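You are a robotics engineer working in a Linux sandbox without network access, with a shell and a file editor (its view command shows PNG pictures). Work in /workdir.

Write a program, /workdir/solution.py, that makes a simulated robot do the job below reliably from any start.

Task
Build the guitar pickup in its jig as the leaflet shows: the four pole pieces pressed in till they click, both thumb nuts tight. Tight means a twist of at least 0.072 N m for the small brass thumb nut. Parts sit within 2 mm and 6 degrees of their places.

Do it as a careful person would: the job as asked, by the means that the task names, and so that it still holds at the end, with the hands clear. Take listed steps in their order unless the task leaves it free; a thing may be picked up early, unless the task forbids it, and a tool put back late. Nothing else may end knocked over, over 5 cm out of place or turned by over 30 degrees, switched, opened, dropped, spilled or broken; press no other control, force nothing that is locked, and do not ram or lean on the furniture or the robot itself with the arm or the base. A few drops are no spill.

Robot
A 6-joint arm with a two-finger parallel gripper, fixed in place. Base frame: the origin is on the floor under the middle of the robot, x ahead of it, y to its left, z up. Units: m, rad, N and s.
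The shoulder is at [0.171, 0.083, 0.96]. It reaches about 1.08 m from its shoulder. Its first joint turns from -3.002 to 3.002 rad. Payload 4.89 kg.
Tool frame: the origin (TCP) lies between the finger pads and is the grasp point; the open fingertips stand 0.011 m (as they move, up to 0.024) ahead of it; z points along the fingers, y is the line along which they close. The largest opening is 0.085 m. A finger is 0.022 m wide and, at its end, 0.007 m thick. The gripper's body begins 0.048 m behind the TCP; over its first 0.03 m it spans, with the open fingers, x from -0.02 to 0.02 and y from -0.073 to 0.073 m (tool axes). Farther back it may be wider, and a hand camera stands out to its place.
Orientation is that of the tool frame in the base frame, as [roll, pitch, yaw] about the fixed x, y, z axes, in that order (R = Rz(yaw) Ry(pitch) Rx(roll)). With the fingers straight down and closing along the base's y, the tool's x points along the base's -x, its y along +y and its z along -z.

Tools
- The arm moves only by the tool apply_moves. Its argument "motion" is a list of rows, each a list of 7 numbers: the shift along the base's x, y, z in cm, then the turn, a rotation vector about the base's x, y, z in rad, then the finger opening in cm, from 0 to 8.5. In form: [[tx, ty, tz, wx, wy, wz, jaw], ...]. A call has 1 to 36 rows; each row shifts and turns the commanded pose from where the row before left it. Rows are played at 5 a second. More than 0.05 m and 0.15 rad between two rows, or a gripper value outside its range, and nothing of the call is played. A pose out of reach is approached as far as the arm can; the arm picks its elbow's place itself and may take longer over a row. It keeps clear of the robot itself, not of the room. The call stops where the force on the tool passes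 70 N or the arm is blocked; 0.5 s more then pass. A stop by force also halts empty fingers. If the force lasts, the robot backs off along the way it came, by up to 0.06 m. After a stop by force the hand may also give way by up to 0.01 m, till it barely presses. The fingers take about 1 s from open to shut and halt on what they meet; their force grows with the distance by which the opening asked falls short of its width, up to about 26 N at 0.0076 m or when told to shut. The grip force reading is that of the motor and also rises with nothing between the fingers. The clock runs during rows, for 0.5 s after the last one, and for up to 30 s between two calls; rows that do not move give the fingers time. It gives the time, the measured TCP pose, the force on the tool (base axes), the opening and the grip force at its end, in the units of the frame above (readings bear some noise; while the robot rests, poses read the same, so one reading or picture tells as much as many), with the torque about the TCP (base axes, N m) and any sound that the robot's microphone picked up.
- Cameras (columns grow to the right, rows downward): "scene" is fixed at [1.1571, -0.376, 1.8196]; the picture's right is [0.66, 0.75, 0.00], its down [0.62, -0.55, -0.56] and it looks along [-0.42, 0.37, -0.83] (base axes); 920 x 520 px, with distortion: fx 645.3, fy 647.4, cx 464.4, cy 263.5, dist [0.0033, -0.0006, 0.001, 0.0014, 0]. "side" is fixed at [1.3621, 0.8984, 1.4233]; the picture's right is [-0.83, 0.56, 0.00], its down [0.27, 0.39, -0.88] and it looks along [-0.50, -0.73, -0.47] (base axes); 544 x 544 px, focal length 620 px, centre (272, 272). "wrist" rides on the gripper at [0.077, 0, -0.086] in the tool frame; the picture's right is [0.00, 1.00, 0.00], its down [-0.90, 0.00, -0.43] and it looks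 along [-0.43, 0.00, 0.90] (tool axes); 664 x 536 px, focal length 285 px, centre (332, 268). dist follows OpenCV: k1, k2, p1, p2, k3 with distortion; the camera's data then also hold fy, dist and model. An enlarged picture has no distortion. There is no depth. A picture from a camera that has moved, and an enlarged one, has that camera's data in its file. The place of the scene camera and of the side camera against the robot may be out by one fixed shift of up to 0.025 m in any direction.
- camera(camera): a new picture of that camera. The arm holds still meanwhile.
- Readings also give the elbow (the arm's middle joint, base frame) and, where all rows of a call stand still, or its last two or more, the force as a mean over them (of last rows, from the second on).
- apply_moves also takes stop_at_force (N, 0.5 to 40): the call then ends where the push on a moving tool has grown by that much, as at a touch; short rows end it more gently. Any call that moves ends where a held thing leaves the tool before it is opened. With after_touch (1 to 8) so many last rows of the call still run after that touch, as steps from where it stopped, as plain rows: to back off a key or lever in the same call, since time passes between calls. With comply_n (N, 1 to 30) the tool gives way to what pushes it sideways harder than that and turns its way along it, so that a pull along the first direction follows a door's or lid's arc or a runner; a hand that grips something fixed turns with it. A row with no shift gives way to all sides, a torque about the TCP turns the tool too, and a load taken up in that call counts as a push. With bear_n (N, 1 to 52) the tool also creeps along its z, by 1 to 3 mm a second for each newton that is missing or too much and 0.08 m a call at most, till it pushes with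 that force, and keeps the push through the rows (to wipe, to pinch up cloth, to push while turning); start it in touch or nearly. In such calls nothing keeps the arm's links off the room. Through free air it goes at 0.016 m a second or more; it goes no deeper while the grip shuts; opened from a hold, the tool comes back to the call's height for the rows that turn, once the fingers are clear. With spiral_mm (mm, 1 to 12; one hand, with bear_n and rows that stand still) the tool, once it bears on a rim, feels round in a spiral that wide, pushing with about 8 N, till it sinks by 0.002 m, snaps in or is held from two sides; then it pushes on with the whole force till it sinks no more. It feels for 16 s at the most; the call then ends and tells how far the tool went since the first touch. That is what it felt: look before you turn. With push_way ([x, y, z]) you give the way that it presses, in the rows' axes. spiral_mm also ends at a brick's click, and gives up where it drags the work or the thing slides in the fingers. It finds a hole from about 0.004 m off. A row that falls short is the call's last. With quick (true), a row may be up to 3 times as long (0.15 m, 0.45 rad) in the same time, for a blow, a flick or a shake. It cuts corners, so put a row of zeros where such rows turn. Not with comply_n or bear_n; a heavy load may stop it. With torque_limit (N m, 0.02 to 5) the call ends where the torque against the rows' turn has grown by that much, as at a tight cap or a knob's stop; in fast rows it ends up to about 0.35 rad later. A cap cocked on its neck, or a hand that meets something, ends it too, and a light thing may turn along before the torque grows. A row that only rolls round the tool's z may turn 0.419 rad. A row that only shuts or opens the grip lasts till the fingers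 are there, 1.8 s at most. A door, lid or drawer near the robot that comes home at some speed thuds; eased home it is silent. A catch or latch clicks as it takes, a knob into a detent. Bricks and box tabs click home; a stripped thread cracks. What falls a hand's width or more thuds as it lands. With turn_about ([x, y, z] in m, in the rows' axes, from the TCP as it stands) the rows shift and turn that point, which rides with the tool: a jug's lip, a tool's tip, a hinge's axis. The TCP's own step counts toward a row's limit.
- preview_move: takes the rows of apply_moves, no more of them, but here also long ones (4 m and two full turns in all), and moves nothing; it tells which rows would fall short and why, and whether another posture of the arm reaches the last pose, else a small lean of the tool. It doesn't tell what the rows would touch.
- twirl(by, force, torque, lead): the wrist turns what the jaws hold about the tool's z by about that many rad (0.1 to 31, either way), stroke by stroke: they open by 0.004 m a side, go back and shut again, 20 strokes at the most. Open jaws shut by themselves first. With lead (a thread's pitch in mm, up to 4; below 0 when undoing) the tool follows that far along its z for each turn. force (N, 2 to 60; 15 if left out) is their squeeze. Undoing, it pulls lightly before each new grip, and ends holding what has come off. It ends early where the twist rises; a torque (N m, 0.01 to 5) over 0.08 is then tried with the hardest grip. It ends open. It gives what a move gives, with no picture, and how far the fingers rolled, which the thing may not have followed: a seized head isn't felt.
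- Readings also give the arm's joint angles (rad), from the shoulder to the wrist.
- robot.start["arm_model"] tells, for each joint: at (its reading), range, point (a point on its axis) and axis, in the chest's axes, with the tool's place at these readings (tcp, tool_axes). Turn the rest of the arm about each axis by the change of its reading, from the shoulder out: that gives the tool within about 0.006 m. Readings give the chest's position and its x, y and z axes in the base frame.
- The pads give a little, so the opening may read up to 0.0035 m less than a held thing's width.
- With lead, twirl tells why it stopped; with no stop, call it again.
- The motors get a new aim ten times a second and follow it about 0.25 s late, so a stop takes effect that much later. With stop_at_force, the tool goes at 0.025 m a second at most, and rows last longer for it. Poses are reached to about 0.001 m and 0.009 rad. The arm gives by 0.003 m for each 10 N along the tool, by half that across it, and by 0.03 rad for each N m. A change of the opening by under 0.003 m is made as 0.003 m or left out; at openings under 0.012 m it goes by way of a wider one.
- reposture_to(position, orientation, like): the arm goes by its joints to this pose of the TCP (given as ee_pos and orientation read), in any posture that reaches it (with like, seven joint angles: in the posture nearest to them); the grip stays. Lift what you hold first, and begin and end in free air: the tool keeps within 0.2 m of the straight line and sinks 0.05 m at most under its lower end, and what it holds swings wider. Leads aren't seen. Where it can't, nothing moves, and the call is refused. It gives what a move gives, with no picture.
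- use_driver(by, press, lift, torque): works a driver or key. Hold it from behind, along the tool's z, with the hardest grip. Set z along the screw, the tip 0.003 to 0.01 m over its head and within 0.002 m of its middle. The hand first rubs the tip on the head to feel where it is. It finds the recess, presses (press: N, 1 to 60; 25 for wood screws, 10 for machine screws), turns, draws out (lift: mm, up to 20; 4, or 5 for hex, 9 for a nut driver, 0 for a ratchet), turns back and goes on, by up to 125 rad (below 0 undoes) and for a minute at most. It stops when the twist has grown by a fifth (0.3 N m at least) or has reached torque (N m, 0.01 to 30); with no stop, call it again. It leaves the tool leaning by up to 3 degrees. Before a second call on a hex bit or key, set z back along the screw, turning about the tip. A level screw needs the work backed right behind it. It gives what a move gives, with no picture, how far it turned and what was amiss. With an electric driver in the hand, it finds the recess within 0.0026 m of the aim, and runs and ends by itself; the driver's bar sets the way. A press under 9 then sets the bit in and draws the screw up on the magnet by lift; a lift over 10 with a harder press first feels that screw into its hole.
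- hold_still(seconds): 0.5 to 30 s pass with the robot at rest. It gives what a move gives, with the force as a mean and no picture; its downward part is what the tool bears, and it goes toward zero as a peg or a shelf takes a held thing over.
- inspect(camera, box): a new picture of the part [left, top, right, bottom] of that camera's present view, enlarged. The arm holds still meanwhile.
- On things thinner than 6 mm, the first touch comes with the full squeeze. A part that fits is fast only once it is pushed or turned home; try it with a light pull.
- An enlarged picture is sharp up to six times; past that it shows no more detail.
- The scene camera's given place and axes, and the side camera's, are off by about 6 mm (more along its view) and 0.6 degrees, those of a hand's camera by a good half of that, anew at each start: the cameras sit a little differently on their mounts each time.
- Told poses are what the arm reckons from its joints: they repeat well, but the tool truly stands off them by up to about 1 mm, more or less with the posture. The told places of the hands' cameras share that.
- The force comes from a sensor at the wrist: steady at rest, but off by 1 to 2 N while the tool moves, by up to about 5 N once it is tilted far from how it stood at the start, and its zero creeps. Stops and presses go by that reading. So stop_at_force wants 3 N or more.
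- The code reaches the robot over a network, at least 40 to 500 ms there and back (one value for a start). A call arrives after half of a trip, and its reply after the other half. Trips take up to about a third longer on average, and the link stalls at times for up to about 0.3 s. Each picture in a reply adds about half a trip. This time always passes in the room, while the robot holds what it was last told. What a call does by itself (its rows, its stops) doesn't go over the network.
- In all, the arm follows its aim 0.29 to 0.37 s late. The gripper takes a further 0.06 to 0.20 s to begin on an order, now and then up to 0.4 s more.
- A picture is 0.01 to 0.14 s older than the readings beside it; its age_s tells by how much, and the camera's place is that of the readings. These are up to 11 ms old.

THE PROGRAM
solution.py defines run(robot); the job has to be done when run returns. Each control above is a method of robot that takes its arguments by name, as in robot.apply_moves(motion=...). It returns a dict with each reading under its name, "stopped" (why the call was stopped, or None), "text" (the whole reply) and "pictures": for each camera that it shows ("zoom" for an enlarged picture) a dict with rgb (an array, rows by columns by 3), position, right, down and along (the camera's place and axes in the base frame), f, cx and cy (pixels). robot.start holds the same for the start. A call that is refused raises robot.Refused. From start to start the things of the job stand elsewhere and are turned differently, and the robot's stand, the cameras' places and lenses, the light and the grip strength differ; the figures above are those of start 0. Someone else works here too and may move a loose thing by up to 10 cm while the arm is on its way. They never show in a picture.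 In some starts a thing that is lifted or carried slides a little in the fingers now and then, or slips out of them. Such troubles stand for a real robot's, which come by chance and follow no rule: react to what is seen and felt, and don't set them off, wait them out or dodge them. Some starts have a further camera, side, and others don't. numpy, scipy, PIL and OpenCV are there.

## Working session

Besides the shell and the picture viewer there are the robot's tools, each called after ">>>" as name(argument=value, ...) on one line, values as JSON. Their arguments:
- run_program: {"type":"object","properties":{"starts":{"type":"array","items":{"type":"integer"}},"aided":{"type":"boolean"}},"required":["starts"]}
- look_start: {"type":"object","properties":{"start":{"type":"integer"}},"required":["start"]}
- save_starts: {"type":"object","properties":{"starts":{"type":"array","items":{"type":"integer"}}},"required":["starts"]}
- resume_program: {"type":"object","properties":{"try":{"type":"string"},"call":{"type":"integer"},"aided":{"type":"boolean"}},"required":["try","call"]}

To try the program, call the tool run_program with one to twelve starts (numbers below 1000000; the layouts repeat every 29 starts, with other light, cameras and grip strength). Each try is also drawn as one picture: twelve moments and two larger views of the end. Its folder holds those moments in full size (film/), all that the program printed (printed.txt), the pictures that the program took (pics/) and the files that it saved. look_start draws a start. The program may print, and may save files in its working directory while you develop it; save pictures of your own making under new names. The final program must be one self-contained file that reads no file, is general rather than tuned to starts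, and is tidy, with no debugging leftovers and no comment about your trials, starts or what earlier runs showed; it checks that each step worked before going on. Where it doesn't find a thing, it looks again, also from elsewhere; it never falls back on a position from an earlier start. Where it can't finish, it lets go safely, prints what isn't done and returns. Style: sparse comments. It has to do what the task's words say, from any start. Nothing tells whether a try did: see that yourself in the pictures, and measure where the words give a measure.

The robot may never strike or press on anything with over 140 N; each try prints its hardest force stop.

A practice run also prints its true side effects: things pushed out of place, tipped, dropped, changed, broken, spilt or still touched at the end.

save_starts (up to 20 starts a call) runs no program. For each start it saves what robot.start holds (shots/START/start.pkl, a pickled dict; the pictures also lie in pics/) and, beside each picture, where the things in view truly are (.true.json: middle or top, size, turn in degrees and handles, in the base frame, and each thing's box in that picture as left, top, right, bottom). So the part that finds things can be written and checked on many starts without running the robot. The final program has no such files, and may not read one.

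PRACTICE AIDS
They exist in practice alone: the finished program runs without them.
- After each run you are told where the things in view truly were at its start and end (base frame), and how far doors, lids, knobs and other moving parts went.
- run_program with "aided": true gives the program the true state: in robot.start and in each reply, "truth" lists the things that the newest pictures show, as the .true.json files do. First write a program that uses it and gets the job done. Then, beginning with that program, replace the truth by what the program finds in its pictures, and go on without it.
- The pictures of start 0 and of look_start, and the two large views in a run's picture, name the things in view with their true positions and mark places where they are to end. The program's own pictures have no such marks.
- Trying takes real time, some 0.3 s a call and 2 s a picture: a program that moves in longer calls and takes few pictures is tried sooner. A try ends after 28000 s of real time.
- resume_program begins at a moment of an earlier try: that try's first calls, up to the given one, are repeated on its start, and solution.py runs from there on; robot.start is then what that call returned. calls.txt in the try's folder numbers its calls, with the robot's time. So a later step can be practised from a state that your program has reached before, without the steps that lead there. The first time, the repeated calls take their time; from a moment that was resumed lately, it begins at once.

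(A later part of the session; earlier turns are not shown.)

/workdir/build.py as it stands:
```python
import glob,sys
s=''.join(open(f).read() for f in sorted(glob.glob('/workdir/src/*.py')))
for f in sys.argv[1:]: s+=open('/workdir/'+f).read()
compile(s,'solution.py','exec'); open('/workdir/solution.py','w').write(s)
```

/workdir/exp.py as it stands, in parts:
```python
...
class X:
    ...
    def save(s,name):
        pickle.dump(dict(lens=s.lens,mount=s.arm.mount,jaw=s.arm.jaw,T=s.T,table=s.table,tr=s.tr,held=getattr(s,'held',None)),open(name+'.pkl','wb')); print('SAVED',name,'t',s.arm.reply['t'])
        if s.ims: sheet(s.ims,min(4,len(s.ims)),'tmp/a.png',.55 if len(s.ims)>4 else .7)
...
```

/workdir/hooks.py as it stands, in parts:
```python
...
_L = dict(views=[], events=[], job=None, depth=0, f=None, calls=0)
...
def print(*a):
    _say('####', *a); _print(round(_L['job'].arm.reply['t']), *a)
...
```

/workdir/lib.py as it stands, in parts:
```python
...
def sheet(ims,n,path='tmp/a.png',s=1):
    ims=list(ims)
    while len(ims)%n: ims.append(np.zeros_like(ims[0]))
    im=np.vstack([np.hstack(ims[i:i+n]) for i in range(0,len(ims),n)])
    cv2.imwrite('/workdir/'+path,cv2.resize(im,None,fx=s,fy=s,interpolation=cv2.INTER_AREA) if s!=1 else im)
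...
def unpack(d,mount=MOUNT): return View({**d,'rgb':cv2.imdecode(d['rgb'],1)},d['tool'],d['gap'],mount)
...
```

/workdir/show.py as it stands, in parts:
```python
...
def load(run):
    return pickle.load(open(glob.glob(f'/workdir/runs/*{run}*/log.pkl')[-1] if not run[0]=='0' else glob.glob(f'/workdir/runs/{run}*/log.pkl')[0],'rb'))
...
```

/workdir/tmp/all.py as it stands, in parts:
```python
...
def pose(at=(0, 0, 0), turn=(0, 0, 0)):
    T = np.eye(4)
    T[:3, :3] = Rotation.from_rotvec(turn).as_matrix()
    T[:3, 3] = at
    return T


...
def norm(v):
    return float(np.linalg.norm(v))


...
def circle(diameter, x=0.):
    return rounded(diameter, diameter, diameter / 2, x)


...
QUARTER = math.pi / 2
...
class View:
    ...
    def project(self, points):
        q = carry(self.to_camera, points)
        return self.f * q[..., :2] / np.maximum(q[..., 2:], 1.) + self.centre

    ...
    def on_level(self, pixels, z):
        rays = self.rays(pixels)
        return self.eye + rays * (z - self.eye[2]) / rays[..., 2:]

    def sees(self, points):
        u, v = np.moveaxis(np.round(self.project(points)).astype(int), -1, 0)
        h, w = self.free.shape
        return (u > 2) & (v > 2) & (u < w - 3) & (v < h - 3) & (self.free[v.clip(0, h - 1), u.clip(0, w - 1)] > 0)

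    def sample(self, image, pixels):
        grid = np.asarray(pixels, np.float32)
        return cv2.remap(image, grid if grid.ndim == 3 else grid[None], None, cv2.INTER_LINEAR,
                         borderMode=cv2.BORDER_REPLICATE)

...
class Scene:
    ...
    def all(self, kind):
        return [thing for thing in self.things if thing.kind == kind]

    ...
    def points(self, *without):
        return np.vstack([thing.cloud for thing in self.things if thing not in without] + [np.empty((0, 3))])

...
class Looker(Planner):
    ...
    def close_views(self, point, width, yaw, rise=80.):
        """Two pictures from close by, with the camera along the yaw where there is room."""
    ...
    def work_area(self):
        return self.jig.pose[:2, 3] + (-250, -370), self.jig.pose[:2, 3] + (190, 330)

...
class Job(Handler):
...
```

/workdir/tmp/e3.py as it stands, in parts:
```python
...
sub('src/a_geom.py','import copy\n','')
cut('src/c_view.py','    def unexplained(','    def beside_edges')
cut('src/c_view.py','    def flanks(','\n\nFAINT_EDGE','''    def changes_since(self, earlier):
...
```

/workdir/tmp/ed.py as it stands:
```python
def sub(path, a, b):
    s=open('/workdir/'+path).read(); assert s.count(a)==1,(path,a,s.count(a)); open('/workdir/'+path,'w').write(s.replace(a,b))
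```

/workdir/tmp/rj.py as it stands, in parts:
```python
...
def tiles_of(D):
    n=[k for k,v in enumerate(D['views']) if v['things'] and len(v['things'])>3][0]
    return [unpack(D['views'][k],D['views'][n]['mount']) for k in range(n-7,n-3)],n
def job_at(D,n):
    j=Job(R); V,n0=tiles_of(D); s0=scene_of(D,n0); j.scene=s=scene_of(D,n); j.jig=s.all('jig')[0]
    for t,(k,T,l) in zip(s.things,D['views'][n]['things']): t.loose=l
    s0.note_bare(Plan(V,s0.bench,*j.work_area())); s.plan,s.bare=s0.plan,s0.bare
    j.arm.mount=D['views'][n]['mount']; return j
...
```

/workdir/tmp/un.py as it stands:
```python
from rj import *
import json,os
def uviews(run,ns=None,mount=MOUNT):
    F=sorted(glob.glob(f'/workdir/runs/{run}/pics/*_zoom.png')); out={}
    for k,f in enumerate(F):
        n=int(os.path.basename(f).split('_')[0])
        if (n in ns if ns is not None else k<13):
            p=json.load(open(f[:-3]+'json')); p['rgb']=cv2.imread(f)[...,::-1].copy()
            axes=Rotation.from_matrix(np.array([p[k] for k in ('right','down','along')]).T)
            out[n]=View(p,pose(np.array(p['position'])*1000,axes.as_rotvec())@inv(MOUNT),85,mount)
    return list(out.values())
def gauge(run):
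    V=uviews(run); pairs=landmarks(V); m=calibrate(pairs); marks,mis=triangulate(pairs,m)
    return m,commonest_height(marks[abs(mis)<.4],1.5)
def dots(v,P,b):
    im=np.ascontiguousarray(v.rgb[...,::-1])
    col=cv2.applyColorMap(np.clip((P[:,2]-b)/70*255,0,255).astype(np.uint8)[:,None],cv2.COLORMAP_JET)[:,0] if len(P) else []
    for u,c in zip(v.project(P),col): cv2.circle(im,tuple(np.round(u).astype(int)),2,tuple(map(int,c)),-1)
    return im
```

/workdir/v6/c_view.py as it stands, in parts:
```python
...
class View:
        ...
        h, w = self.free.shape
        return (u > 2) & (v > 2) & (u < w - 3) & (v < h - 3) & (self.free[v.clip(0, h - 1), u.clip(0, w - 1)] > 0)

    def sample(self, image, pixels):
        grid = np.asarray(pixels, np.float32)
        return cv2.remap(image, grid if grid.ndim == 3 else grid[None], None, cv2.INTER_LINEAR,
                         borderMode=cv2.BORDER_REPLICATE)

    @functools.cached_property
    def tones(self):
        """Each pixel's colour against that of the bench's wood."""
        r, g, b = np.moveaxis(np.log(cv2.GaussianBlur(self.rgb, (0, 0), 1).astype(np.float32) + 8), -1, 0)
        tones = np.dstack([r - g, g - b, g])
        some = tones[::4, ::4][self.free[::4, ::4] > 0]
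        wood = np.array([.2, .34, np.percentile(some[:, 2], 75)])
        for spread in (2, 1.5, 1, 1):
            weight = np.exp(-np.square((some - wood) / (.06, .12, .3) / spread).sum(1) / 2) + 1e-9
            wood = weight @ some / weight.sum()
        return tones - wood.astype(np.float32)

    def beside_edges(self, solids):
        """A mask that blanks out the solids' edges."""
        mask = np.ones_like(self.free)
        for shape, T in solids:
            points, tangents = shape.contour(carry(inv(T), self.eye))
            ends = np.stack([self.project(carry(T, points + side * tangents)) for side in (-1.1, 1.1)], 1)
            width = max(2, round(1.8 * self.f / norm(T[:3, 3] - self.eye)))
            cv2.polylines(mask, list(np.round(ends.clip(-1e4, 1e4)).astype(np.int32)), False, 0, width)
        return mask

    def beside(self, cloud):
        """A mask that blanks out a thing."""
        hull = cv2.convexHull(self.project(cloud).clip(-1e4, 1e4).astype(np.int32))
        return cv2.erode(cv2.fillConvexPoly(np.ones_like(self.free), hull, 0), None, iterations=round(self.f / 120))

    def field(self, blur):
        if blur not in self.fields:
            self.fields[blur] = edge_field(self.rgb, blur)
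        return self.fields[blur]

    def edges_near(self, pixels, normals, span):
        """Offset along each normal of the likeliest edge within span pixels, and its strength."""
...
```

View /workdir/tmp/a.png

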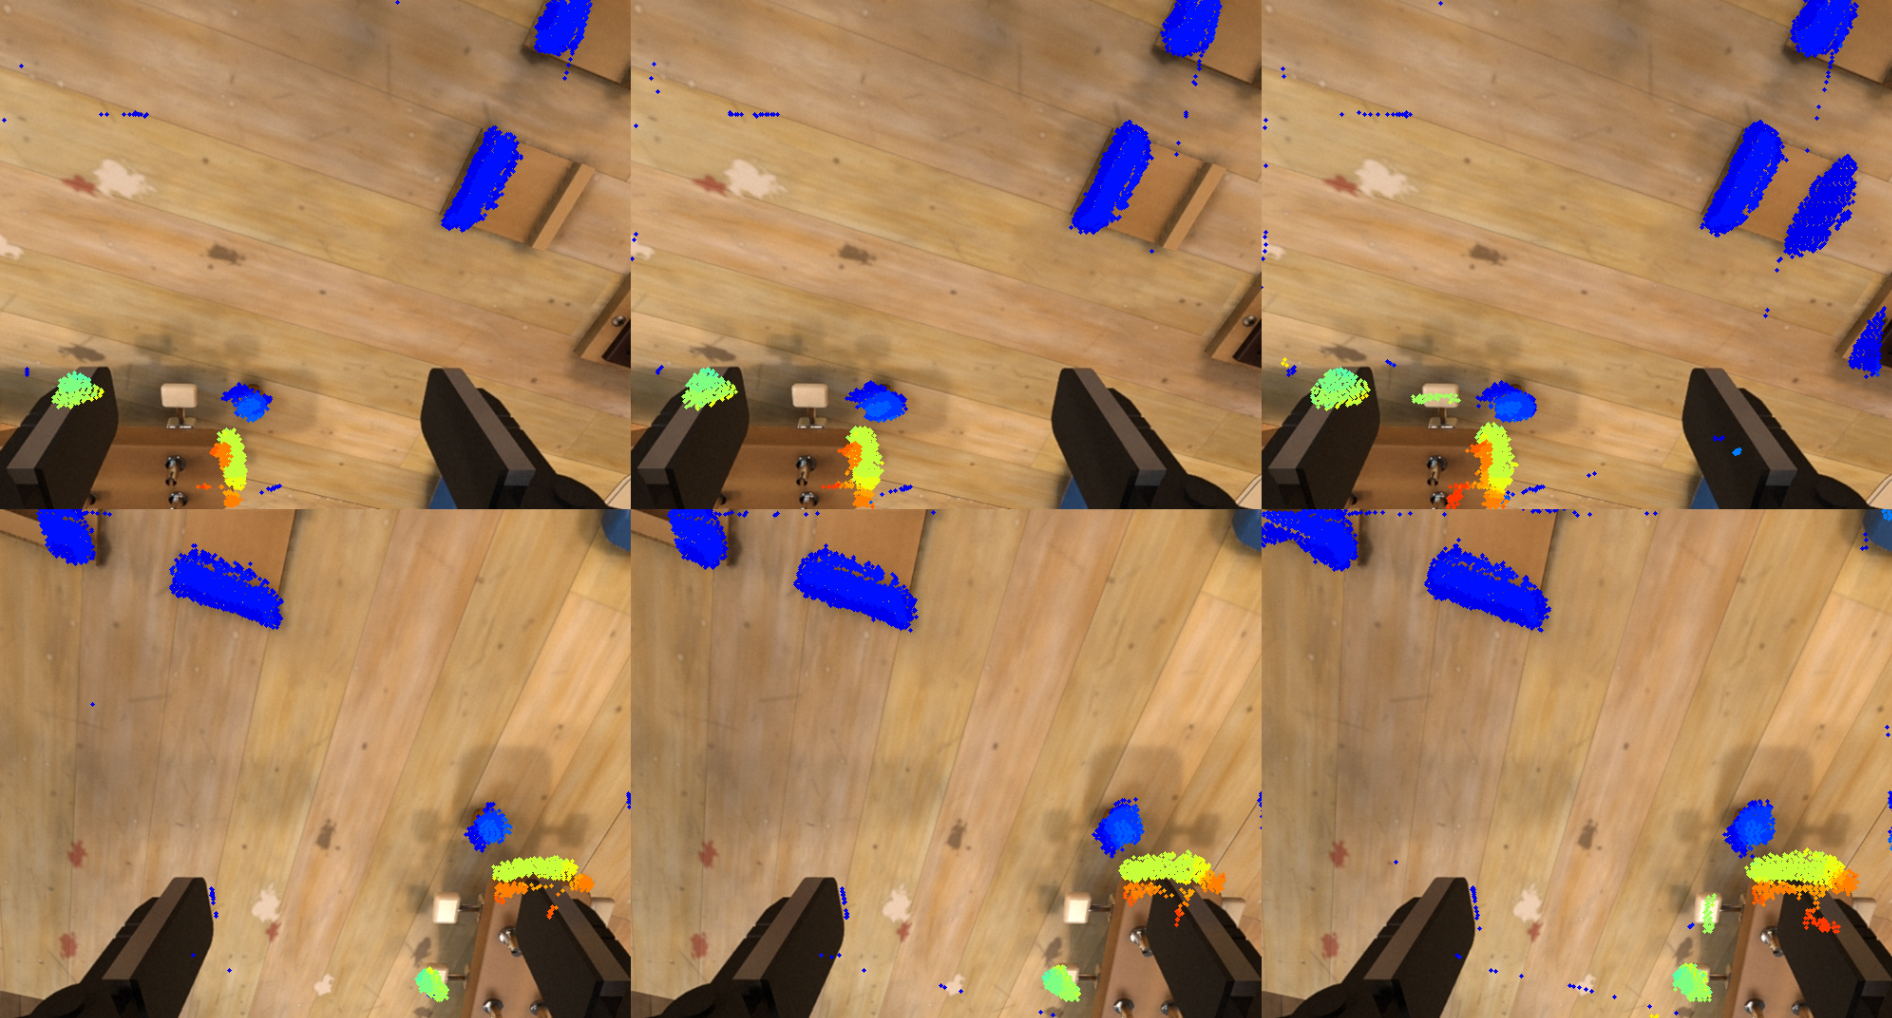

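```bash
cd /workdir/tmp && cat > sw3.py <<'EOF'
from un import *
def raised(views,refs,bench,th=.5,gain=.15,win=3,near=4):
    heights=np.arange(0,80,2.5)
    details={}
    for v in views:
        L=np.log(v.rgb.astype(np.float32)+20); details[v]=cv2.GaussianBlur(L,(0,0),1.2)-cv2.GaussianBlur(L,(0,0),4)
    pixels=np.indices(views[0].free.shape)[::-1,::2,::2].transpose(1,2,0)
    out=[]
    for v in refs:
        mine=details[v][::2,::2]; S=[]
        others=sorted(views,key=lambda o:norm(o.eye-v.eye))[1:1+near]
        for h in heights:
            P=v.on_level(pixels,bench+h); a=[];n=0
            for o in others:
                    its=o.sample(details[o],o.project(P)); seen=o.sees(P)
                    num=cv2.GaussianBlur((2*mine*its).sum(2),(0,0),win); den=cv2.GaussianBlur((mine**2+its**2).sum(2),(0,0),win)+.02**2
                    a.append(num/den*seen); n=n+seen
            S.append(sum(a)/np.maximum(n,1.5))
        S=np.array(S); k=S.argmax(0)
        rival=np.where(abs(heights[:,None,None]-heights[k])>10,S,-1).max(0)
        ok=(S.max(0)>th)&(S.max(0)-rival>gain)&(heights[k]>7)&(cv2.erode(v.free,None,iterations=8)[::2,::2]>0)&((mine**2).sum(2)>.04**2)
        ok=ndimage.binary_opening(ok)
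        out.append(v.on_level(pixels[ok],bench+heights[k][ok][:,None]))
    return np.vstack(out)
def ortho(V,s,lo,hi,cell=1.):
    g=np.stack(np.meshgrid(*(np.arange(lo[k],hi[k],cell) for k in (0,1))),-1)
    pts=np.dstack([g,np.full(g.shape[:2],s.bench)])
    seen=np.array([v.sees(pts) for v in V]); im=sum(v.sample(v.rgb,v.project(pts)).astype(float)*k[...,None] for v,k in zip(V,seen))/np.maximum(seen.sum(0),1)[...,None]
    return np.ascontiguousarray(im[...,::-1].astype(np.uint8))
def mark(im,P,lo,b):
    P=P[np.argsort(P[:,2])]
    col=cv2.applyColorMap(np.clip((P[:,2]-b)/70*255,0,255).astype(np.uint8)[:,None],cv2.COLORMAP_JET)[:,0] if len(P) else []
    for u,c in zip(P[:,:2]-lo,col): cv2.circle(im,tuple(np.round(u).astype(int)),1,tuple(map(int,c)),-1)
    return im
if __name__=='__main__':
  ims=[]
  for r in sys.argv[1:]:
    D=load(r); V,n=tiles_of(D); j=job_at(D,n+3); s=j.scene; m=D['views'][n]['mount']
    A=[unpack(D['views'][k],m) for k in range(n-13,n-7)]
    lo,hi=j.work_area(); hi=hi+(40,0); lo=lo-(0,40)
    for views,refs,near in ((V,V,3),(V+A,V,5)):
        t=time.process_time(); P=raised(views,refs,s.bench,near=near); print(len(P),time.process_time()-t)
        P=P[cKDTree(s.points()[:,:2]).query(P[:,:2])[0]>7]
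        ims.append(mark(ortho(V,s,lo,hi),P,lo,s.bench))
  sheet(ims[::2]+ims[1::2],4)
EOF
OMP_NUM_THREADS=1 python sw3.py 033_start378 033_start381 032_start350 032_start355
```

```text
32716 4.840732962000001
43891 7.830422678000001
30117 4.781968817999999
41005 7.6663776299999995
27082 4.863893561000001
37814 7.794350177000005
31261 4.572342061999997
44834 7.467731518000001
```

View /workdir/tmp/a.png

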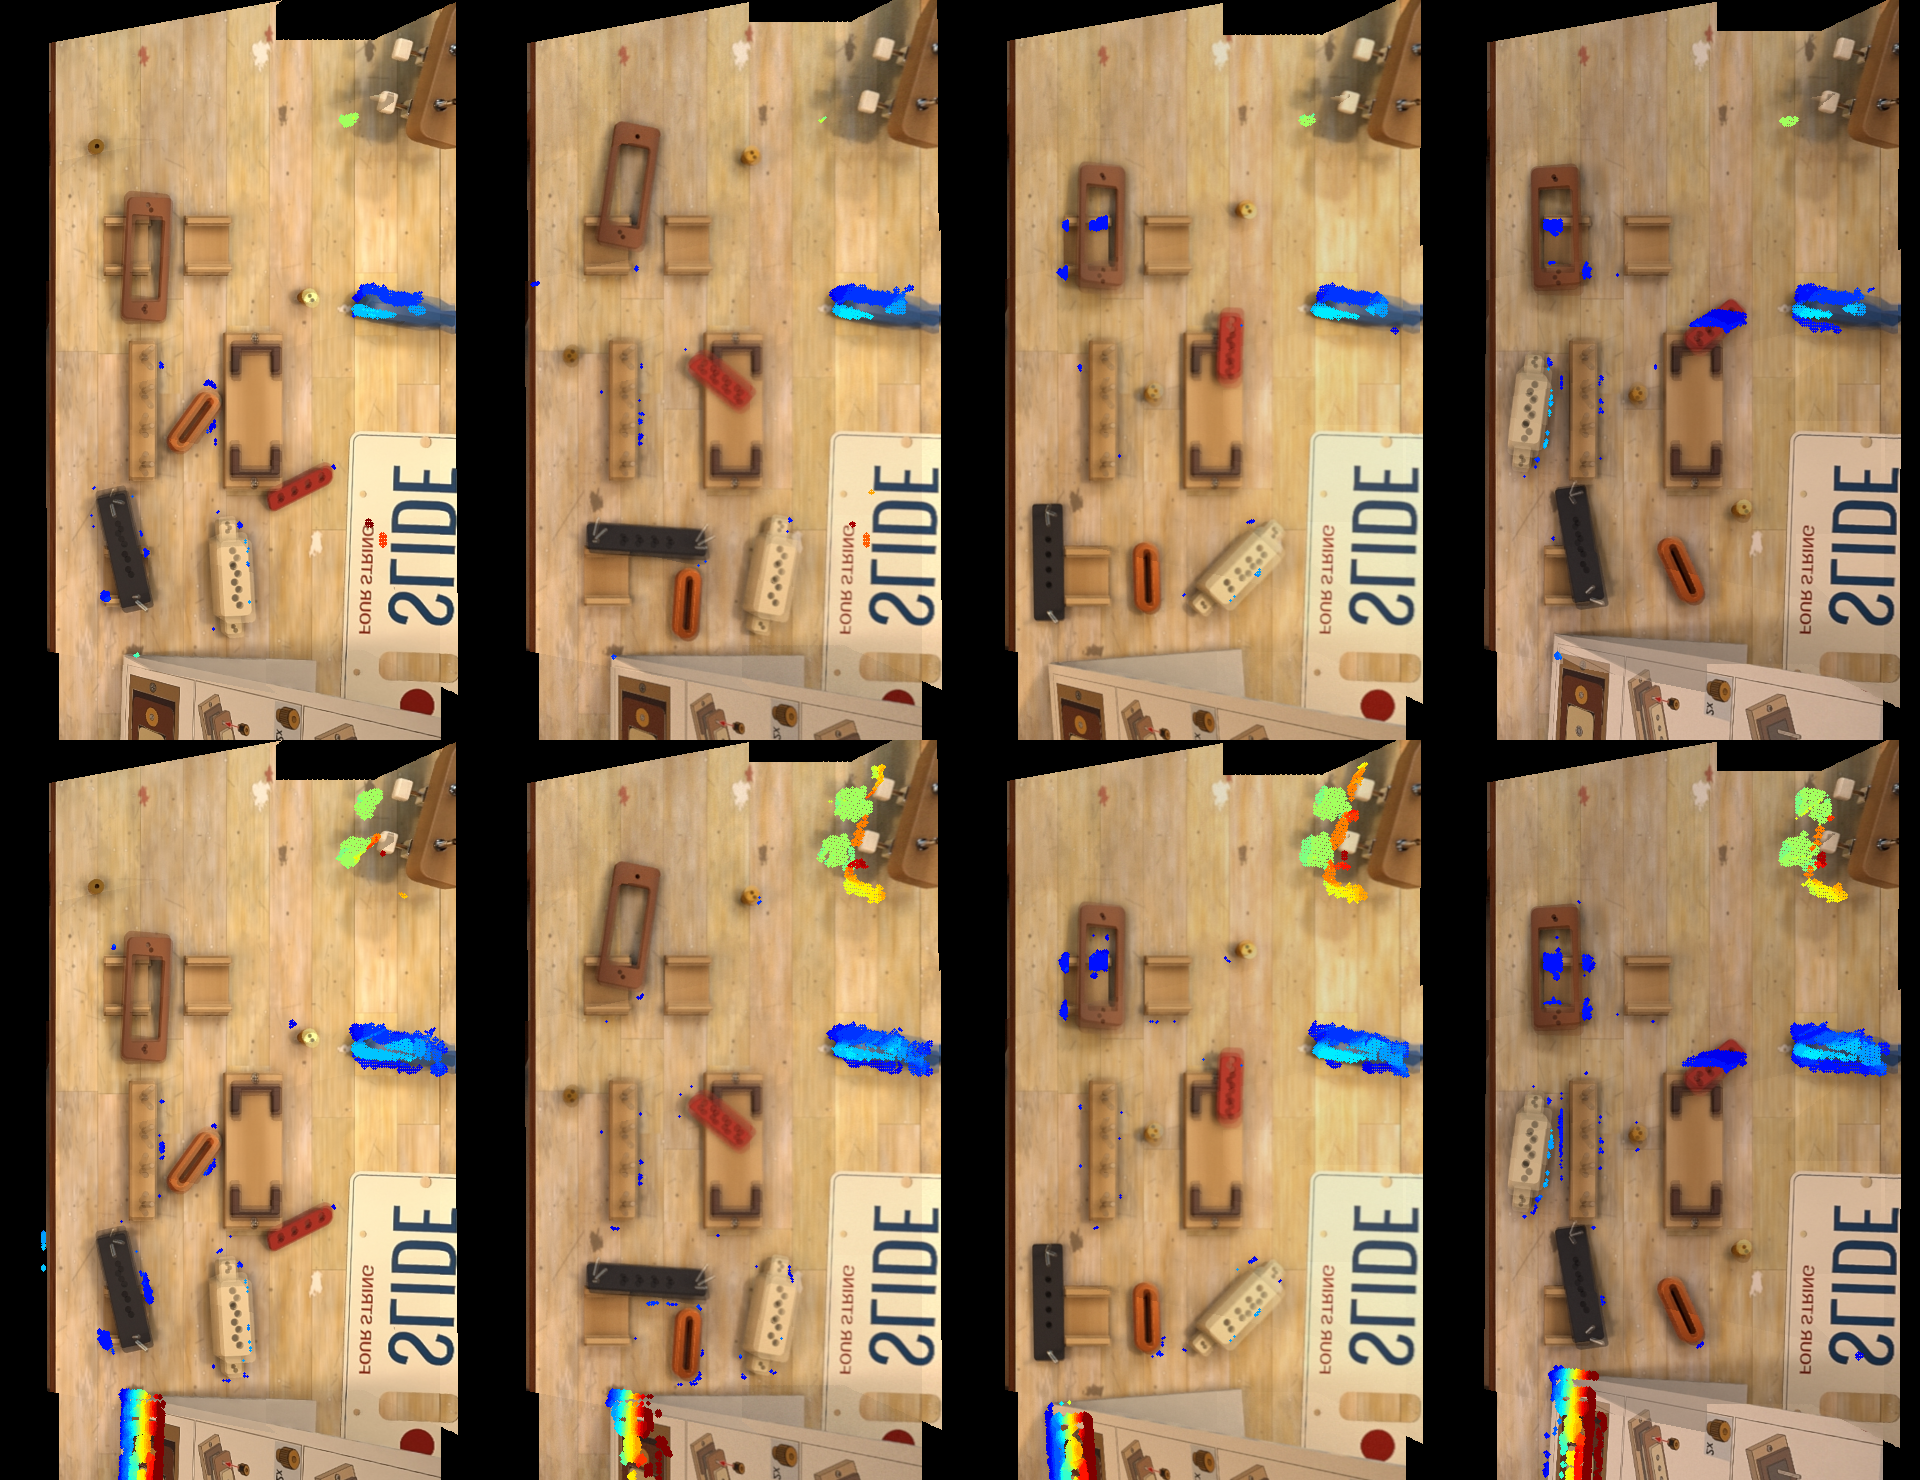

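```bash
cd /workdir && python - <<'EOF'
import sys; sys.path.insert(0,'tmp')
from ed import sub
sub('src/c_view.py','''    def beside_edges(self, solids):''','''    @functools.cached_property
    def detail(self):
        level = np.log(self.rgb.astype(np.float32) + 20)
        return cv2.GaussianBlur(level, (0, 0), 1.2) - cv2.GaussianBlur(level, (0, 0), 4)

    def agreement(self, other, points):
        """How like every second pixel's surroundings the other view shows the points that they lie on."""
        mine, its = self.detail[::2, ::2], other.sample(other.detail, other.project(points))
        shared, whole = (cv2.GaussianBlur(product.sum(2), (0, 0), 3) for product in (2 * mine * its, mine ** 2 + its ** 2))
        return shared / (whole + .02 ** 2)

    def raised_edges(self, others, bench):
        """Points on the edges that the other views show alike only at some height over the bench."""
        heights, pixels, scores = np.arange(0, 80, 2.5), np.indices(self.free.shape)[::-1, ::2, ::2].transpose(1, 2, 0), []
        for height in heights:
            points = self.on_level(pixels, bench + height)
            seen = [other.sees(points) for other in others]
            scores.append(sum(self.agreement(other, points) * shows for other, shows in zip(others, seen)) / np.maximum(sum(seen), 1.5))
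        score, height = np.max(scores, 0), heights[np.argmax(scores, 0)]
        rival = np.where(abs(heights[:, None, None] - height) > 10, scores, -1).max(0)
        power = np.linalg.norm(self.field(1.), axis=-1)
        edge = (power > .15 ** 2) & (power > cv2.dilate(power, None, iterations=5) / 2) & (cv2.erode(self.free, None, iterations=8) > 0)
        raised = ndimage.binary_opening((score > .45) & (score > rival + .12) & (height > 6)) & edge[::2, ::2]
        return self.on_level(pixels[raised], bench + height[raised, None])

    def beside_edges(self, solids):''')
EOF
cd tmp; cat > sw4.py <<'EOF'
from sw3 import *
ims=[]
for r in sys.argv[2:]:
    D=load(r); V,n=tiles_of(D); n2=[k for k,v in enumerate(D['views']) if k>n and len(v['things'])>=16 or k>n+8][0]; j=job_at(D,n2); s=j.scene; m=D['views'][n]['mount']
    A=[unpack(D['views'][k],m) for k in range(n-13,n-7)]
    lo,hi=j.work_area(); hi=hi+(40,0); lo=lo-(0,40)
    t=time.process_time(); W=V+A
    P=np.vstack([v.raised_edges(sorted(W,key=lambda o:norm(o.eye-v.eye))[1:5],s.bench) for v in W]); 
    P=P[cKDTree(s.points()[:,:2]).query(P[:,:2])[0]>7]; print(r,len(P),time.process_time()-t)
    np.save('P_%s.npy'%r,P)
    ims.append(mark(ortho(V,s,lo,hi),P,lo,s.bench))
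sheet(ims,4,'tmp/%s.png'%sys.argv[1])
EOF
export OMP_NUM_THREADS=1; python sw4.py s1 033_start378 033_start381 032_start350 032_start355 & python sw4.py s2 033_start377 033_start392 032_start356 032_start360; wait; python -c "
import cv2,numpy as np; cv2.imwrite('a.png',np.vstack([cv2.imread('s1.png'),cv2.imread('s2.png')]))"
```

```text
033_start377 5187 15.115981727000001
033_start392 5388 14.025032625999998
032_start356 5616 14.581078081000001
032_start360 4470 14.640509989999998
033_start378 7062 15.105752481
033_start381 5037 14.648243501
032_start350 5762 14.871736980000001
032_start355 6558 14.483757908000001
```

View /workdir/tmp/a.png

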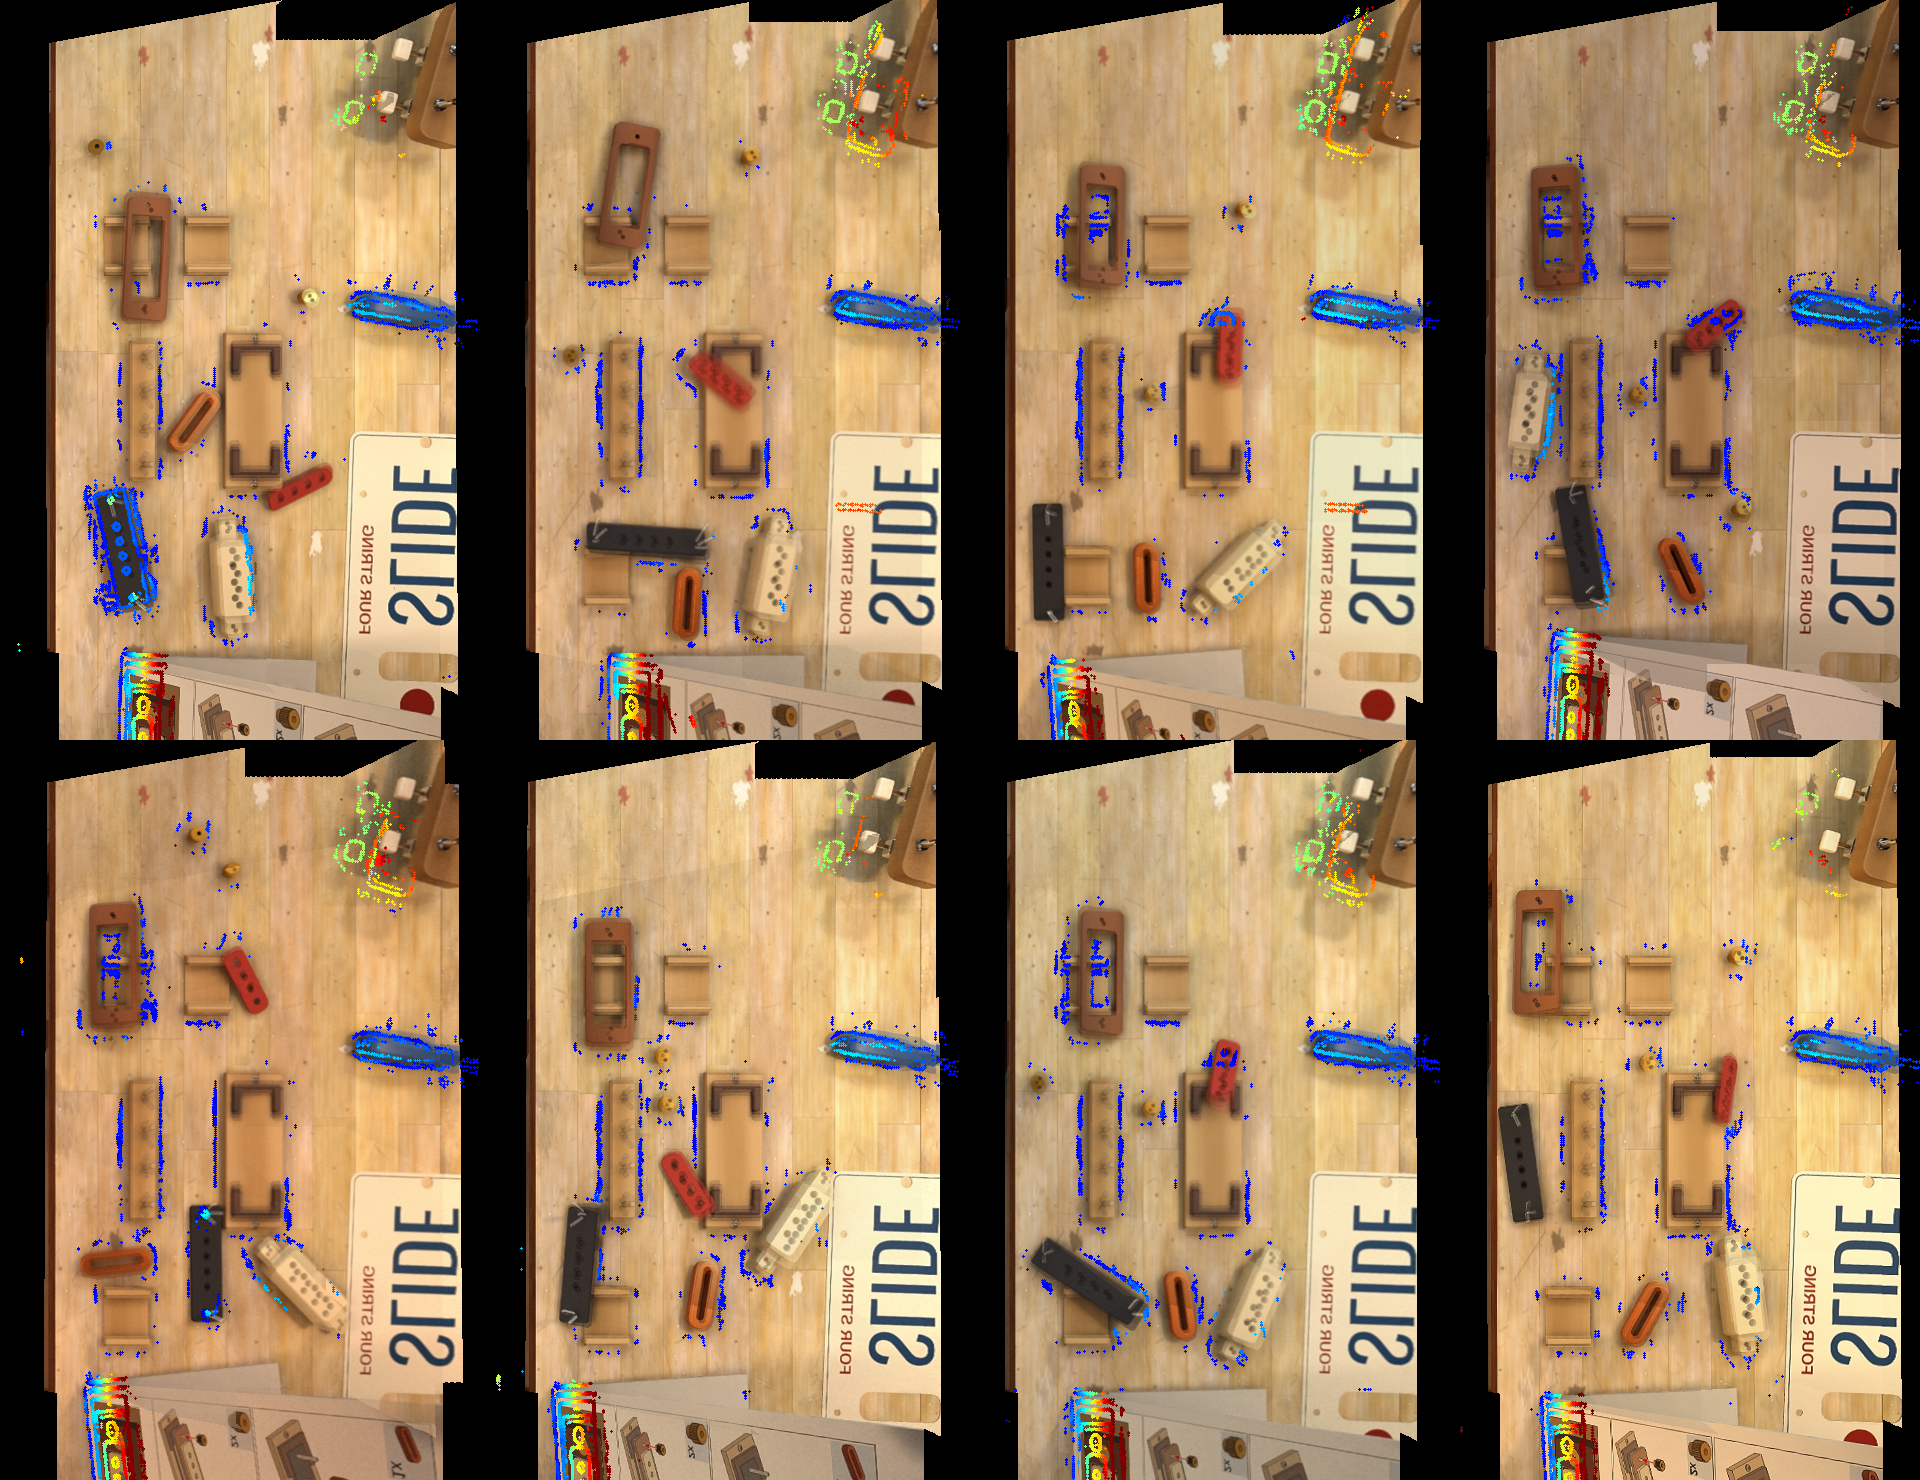

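```bash
cd /workdir && cat > x_about.py <<'EOF'

def _about(self):
    _survey(self)
    j = self.jig.pose[:3, 3]
    spots = [j + (114, -256, 5), j + (70, -300, 5), j + (110, -60, 5), j + (120, 110, 5), j + (-60, 205, 5)] + [self.scene.all(k)[0].middle for k in ('ring', 'fibre', 'nut') if self.scene.all(k)]
    for p in spots:
        V = [view for yaw in (.3, .3 + QUARTER) for view in self.close_views(np.r_[p[:2], self.scene.bench + 20], 200, yaw, 120)]
        _L['events'].append(('about', 'nut', [v.n for v in V], pose(p), pose(p), 0))
_survey = Job.survey
Job.survey = _about
STEPS = []
EOF
python build.py hooks.py x_about.py
```

```text
(no output)
```

>>> run_program(starts=[410,428,425,360], aided=true)

```text
start 410: the program ran to its end; ended at 179 s after 103 calls; force stops 0; side effects: none; picture: runs/035_start410/film.png
truly, at the start (base frame, m): studded base plate middle [0.723, 0.189, 0.88], turned -176.0 degrees; copper coil middle [0.763, 0.257, 0.865], turned 94.0 degrees; red fibre plate middle [0.793, 0.035, 0.873], turned -141.0 degrees; cream pickup cover middle [0.843, 0.228, 0.871], turned -79.0 degrees; wooden mounting ring middle [0.705, -0.158, 0.869], turned -80.0 degrees; steel pole piece middle [0.7, 0.119, 0.877], turned -90.0 degrees; steel pole piece middle [0.7, 0.083, 0.877], turned -90.0 degrees; steel pole piece middle [0.7, 0.047, 0.877], turned -90.0 degrees; steel pole piece middle [0.7, 0.011, 0.877], turned -90.0 degrees; small brass thumb nut middle [0.825, -0.187, 0.867], turned 94.0 degrees; small brass thumb nut middle [0.648, 0.01, 0.867], turned 28.0 degrees
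truly, at the end (base frame, m): studded base plate middle [0.723, 0.189, 0.88], turned -176.0 degrees; copper coil middle [0.763, 0.257, 0.865], turned 94.0 degrees; red fibre plate middle [0.793, 0.035, 0.873], turned -141.0 degrees; cream pickup cover middle [0.843, 0.228, 0.871], turned -79.0 degrees; wooden mounting ring middle [0.705, -0.158, 0.869], turned -80.0 degrees; steel pole piece middle [0.7, 0.119, 0.877], turned -90.0 degrees; steel pole piece middle [0.7, 0.083, 0.877], turned -90.0 degrees; steel pole piece middle [0.7, 0.047, 0.877], turned -90.0 degrees; steel pole piece middle [0.7, 0.011, 0.877], turned -90.0 degrees; small brass thumb nut middle [0.825, -0.187, 0.867], turned 94.0 degrees; small brass thumb nut middle [0.648, 0.01, 0.867], turned 28.0 degrees; cross-head screwdriver middle [1.0, -0.027, 0.872], turned 10.0 degrees; outer bass tuning key middle [0.913, -0.234, 0.896], turned to 0.0 degrees (shut 0.0, open 360.0); inner bass tuning key middle [0.927, -0.282, 0.896], turned to 0.0 degrees (shut 0.0, open 360.0); outer treble tuning key middle [0.993, -0.211, 0.896], turned to -0.0 degrees (shut 0.0, open 360.0); tin face plate middle [0.98, 0.24, 0.86], turned -88.0 degrees
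truly, parts that move: outer bass tuning key turns from 0 (shut) to 360 (open) degrees: 0 at the start, 0 to 0 on the way, 0 at the end; inner bass tuning key turns from 0 (shut) to 360 (open) degrees: 0 at the start, 0 to 0 on the way, 0 at the end; outer treble tuning key turns from 0 (shut) to 360 (open) degrees: -0 at the start, -0 to -0 on the way, -0 at the end; inner treble tuning key turns from 0 (shut) to 360 (open) degrees: -0 at the start, -0 to -0 on the way, -0 at the end; outer bass string post turns from 0 (shut) to 360 (open) degrees: 0 at the start, 0 to 0 on the way, 0 at the end; inner bass string post turns from 0 (shut) to 360 (open) degrees: 0 at the start, 0 to 0 on the way, 0 at the end; outer treble string post turns from 0 (shut) to 360 (open) degrees: -0 at the start, -0 to -0 on the way, -0 at the end; inner treble string post turns from 0 (shut) to 360 (open) degrees: -0 at the start, -0 to -0 on the way, -0 at the end
176 The pickup is built.
cpu 30 views 45 calls 59

start 428: the program ran to its end; ended at 162 s after 103 calls; force stops 0; side effects: none; picture: runs/035_start428/film.png
truly, at the start (base frame, m): studded base plate middle [0.82, 0.05, 0.875], turned 6.0 degrees; copper coil middle [0.7, 0.043, 0.865], turned 161.0 degrees; red fibre plate middle [0.791, -0.068, 0.868], turned 89.0 degrees; cream pickup cover middle [0.791, 0.112, 0.871], turned 174.0 degrees; wooden mounting ring middle [0.623, -0.234, 0.871], turned -91.0 degrees; steel pole piece middle [0.65, -0.031, 0.877], turned -90.0 degrees; steel pole piece middle [0.65, -0.067, 0.877], turned -90.0 degrees; steel pole piece middle [0.65, -0.103, 0.877], turned -90.0 degrees; steel pole piece middle [0.65, -0.139, 0.877], turned -90.0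 degrees; small brass thumb nut middle [0.749, -0.354, 0.867], turned -93.0 degrees; small brass thumb nut middle [0.694, -0.02, 0.867], turned 43.0 degrees
truly, at the end (base frame, m): studded base plate middle [0.82, 0.05, 0.875], turned 6.0 degrees; copper coil middle [0.7, 0.043, 0.865], turned 161.0 degrees; red fibre plate middle [0.791, -0.068, 0.868], turned 89.0 degrees; cream pickup cover middle [0.791, 0.112, 0.871], turned 174.0 degrees; wooden mounting ring middle [0.623, -0.234, 0.871], turned -91.0 degrees; steel pole piece middle [0.65, -0.031, 0.877], turned -90.0 degrees; steel pole piece middle [0.65, -0.067, 0.877], turned -90.0 degrees; steel pole piece middle [0.65, -0.103, 0.877], turned -90.0 degrees; steel pole piece middle [0.65, -0.139, 0.877], turned -90.0 degrees; small brass thumb nut middle [0.749, -0.354, 0.867], turned -93.0 degrees; small brass thumb nut middle [0.694, -0.02, 0.867], turned 43.0 degrees; cross-head screwdriver middle [0.95, -0.177, 0.872], turned 10.0 degrees; outer bass tuning key middle [0.863, -0.384, 0.896], turned to 0.0 degrees (shut 0.0, open 360.0); outer bass string post middle [0.891, -0.376, 0.923], turned to 0.0 degrees (shut 0.0, open 360.0); outer treble string post middle [0.916, -0.369, 0.923], turned to -0.0 degrees (shut 0.0, open 360.0); inner bass tuning key middle [0.877, -0.432, 0.896], turned to 0.0 degrees (shut 0.0, open 360.0)
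truly, parts that move: outer bass string post turns from 0 (shut) to 360 (open) degrees: 0 at the start, 0 to 0 on the way, 0 at the end; outer bass tuning key turns from 0 (shut) to 360 (open) degrees: 0 at the start, 0 to 0 on the way, 0 at the end; outer treble string post turns from 0 (shut) to 360 (open) degrees: -0 at the start, -0 to -0 on the way, -0 at the end; inner bass string post turns from 0 (shut) to 360 (open) degrees: 0 at the start, 0 to 0 on the way, 0 at the end; inner bass tuning key turns from 0 (shut) to 360 (open) degrees: 0 at the start, 0 to 0 on the way, 0 at the end; outer treble tuning key turns from 0 (shut) to 360 (open) degrees: -0 at the start, -0 to -0 on the way, -0 at the end; inner treble string post turns from 0 (shut) to 360 (open) degrees: -0 at the start, -0 to -0 on the way, -0 at the end
158 The pickup is built.
cpu 30 views 45 calls 59

start 425: the program ran to its end; ended at 210 s after 125 calls; force stops 0; side effects: none; picture: runs/035_start425/film.png
truly, at the start (base frame, m): studded base plate middle [0.822, 0.162, 0.886], turned 106.0 degrees; copper coil middle [0.834, 0.134, 0.865], turned -96.0 degrees; red fibre plate middle [0.947, 0.016, 0.867], turned 121.0 degrees; cream pickup cover middle [0.939, 0.129, 0.871], turned -48.0 degrees; wooden mounting ring middle [0.799, -0.195, 0.868], turned -87.0 degrees; steel pole piece middle [0.8, 0.069, 0.877], turned -90.0 degrees; steel pole piece middle [0.8, 0.033, 0.877], turned -90.0 degrees; steel pole piece middle [0.8, -0.003, 0.877], turned -90.0 degrees; steel pole piece middle [0.8, -0.039, 0.877], turned -90.0 degrees; small brass thumb nut middle [0.913, -0.279, 0.867], turned -32.0 degrees; small brass thumb nut middle [0.843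, 0.073, 0.867], turned -55.0 degrees
truly, at the end (base frame, m): studded base plate middle [0.822, 0.162, 0.886], turned 106.0 degrees; copper coil middle [0.834, 0.134, 0.865], turned -96.0 degrees; red fibre plate middle [0.947, 0.016, 0.867], turned 121.0 degrees; cream pickup cover middle [0.939, 0.129, 0.871], turned -48.0 degrees; wooden mounting ring middle [0.799, -0.195, 0.868], turned -87.0 degrees; steel pole piece middle [0.8, 0.069, 0.877], turned -90.0 degrees; steel pole piece middle [0.8, 0.033, 0.877], turned -90.0 degrees; steel pole piece middle [0.8, -0.003, 0.877], turned -90.0 degrees; steel pole piece middle [0.8, -0.039, 0.877], turned -90.0 degrees; small brass thumb nut middle [0.913, -0.279, 0.867], turned -32.0 degrees; small brass thumb nut middle [0.843, 0.073, 0.867], turned -55.0 degrees; cross-head screwdriver middle [1.1, -0.077, 0.872], turned 10.0 degrees; outer bass tuning key middle [1.014, -0.284, 0.896], turned to 0.0 degrees (shut 0.0, open 360.0); outer bass string post middle [1.041, -0.276, 0.923], turned to 0.0 degrees (shut 0.0, open 360.0); outer treble string post middle [1.066, -0.269, 0.923], turned to -0.0 degrees (shut 0.0, open 360.0); inner bass tuning key middle [1.027, -0.332, 0.896], turned to 0.0 degrees (shut 0.0, open 360.0)
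truly, parts that move: outer bass tuning key turns from 0 (shut) to 360 (open) degrees: 0 at the start, 0 to 0 on the way, 0 at the end; outer bass string post turns from 0 (shut) to 360 (open) degrees: 0 at the start, 0 to 0 on the way, 0 at the end; outer treble string post turns from 0 (shut) to 360 (open) degrees: -0 at the start, -0 to -0 on the way, -0 at the end; inner bass tuning key turns from 0 (shut) to 360 (open) degrees: 0 at the start, 0 to 0 on the way, 0 at the end; outer treble tuning key turns from 0 (shut) to 360 (open) degrees: -0 at the start, -0 to -0 on the way, -0 at the end; inner bass string post turns from 0 (shut) to 360 (open) degrees: 0 at the start, 0 to 0 on the way, 0 at the end
206 The pickup is built.
cpu 52 views 55 calls 71

start 360: the program ran to its end; ended at 158 s after 103 calls; force stops 0; side effects: none; picture: runs/035_start360/film.png
truly, at the start (base frame, m): studded base plate middle [0.688, -0.073, 0.875], turned 82.0 degrees; copper coil middle [0.81, 0.077, 0.865], turned 119.0 degrees; red fibre plate middle [0.887, -0.145, 0.871], turned -77.0 degrees; cream pickup cover middle [0.901, 0.059, 0.871], turned 83.0 degrees; wooden mounting ring middle [0.704, -0.282, 0.869], turned -88.0 degrees; steel pole piece middle [0.75, -0.031, 0.877], turned -90.0 degrees; steel pole piece middle [0.75, -0.067, 0.877], turned -90.0 degrees; steel pole piece middle [0.75, -0.103, 0.877], turned -90.0 degrees; steel pole piece middle [0.75, -0.139, 0.877], turned -90.0 degrees; small brass thumb nut middle [0.9, -0.278, 0.867], turned -96.0 degrees; small brass thumb nut middle [0.812, -0.172, 0.867], turned -170.0 degrees
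truly, at the end (base frame, m): studded base plate middle [0.688, -0.073, 0.875], turned 82.0 degrees; copper coil middle [0.81, 0.077, 0.865], turned 119.0 degrees; red fibre plate middle [0.887, -0.145, 0.871], turned -77.0 degrees; cream pickup cover middle [0.901, 0.059, 0.871], turned 83.0 degrees; wooden mounting ring middle [0.704, -0.282, 0.869], turned -88.0 degrees; steel pole piece middle [0.75, -0.031, 0.877], turned -90.0 degrees; steel pole piece middle [0.75, -0.067, 0.877], turned -90.0 degrees; steel pole piece middle [0.75, -0.103, 0.877], turned -90.0 degrees; steel pole piece middle [0.75, -0.139, 0.877], turned -90.0 degrees; small brass thumb nut middle [0.9, -0.278, 0.867], turned -96.0 degrees; small brass thumb nut middle [0.812, -0.172, 0.867], turned -170.0 degrees; cross-head screwdriver middle [1.05, -0.177, 0.872], turned 10.0 degrees; outer bass tuning key middle [0.963, -0.384, 0.896], turned to 0.0 degrees (shut 0.0, open 360.0); outer bass string post middle [0.991, -0.376, 0.923], turned to 0.0 degrees (shut 0.0, open 360.0); outer treble string post middle [1.016, -0.369, 0.923], turned to -0.0 degrees (shut 0.0, open 360.0); inner bass tuning key middle [0.977, -0.432, 0.896], turned to 0.0 degrees (shut 0.0, open 360.0)
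truly, parts that move: outer bass string post turns from 0 (shut) to 360 (open) degrees: 0 at the start, 0 to 0 on the way, 0 at the end; outer bass tuning key turns from 0 (shut) to 360 (open) degrees: 0 at the start, 0 to 0 on the way, 0 at the end; outer treble string post turns from 0 (shut) to 360 (open) degrees: -0 at the start, -0 to -0 on the way, -0 at the end; inner bass string post turns from 0 (shut) to 360 (open) degrees: 0 at the start, 0 to 0 on the way, 0 at the end; inner bass tuning key turns from 0 (shut) to 360 (open) degrees: 0 at the start, 0 to 0 on the way, 0 at the end; outer treble tuning key turns from 0 (shut) to 360 (open) degrees: -0 at the start, -0 to -0 on the way, -0 at the end
155 The pickup is built.
cpu 31 views 45 calls 59
```

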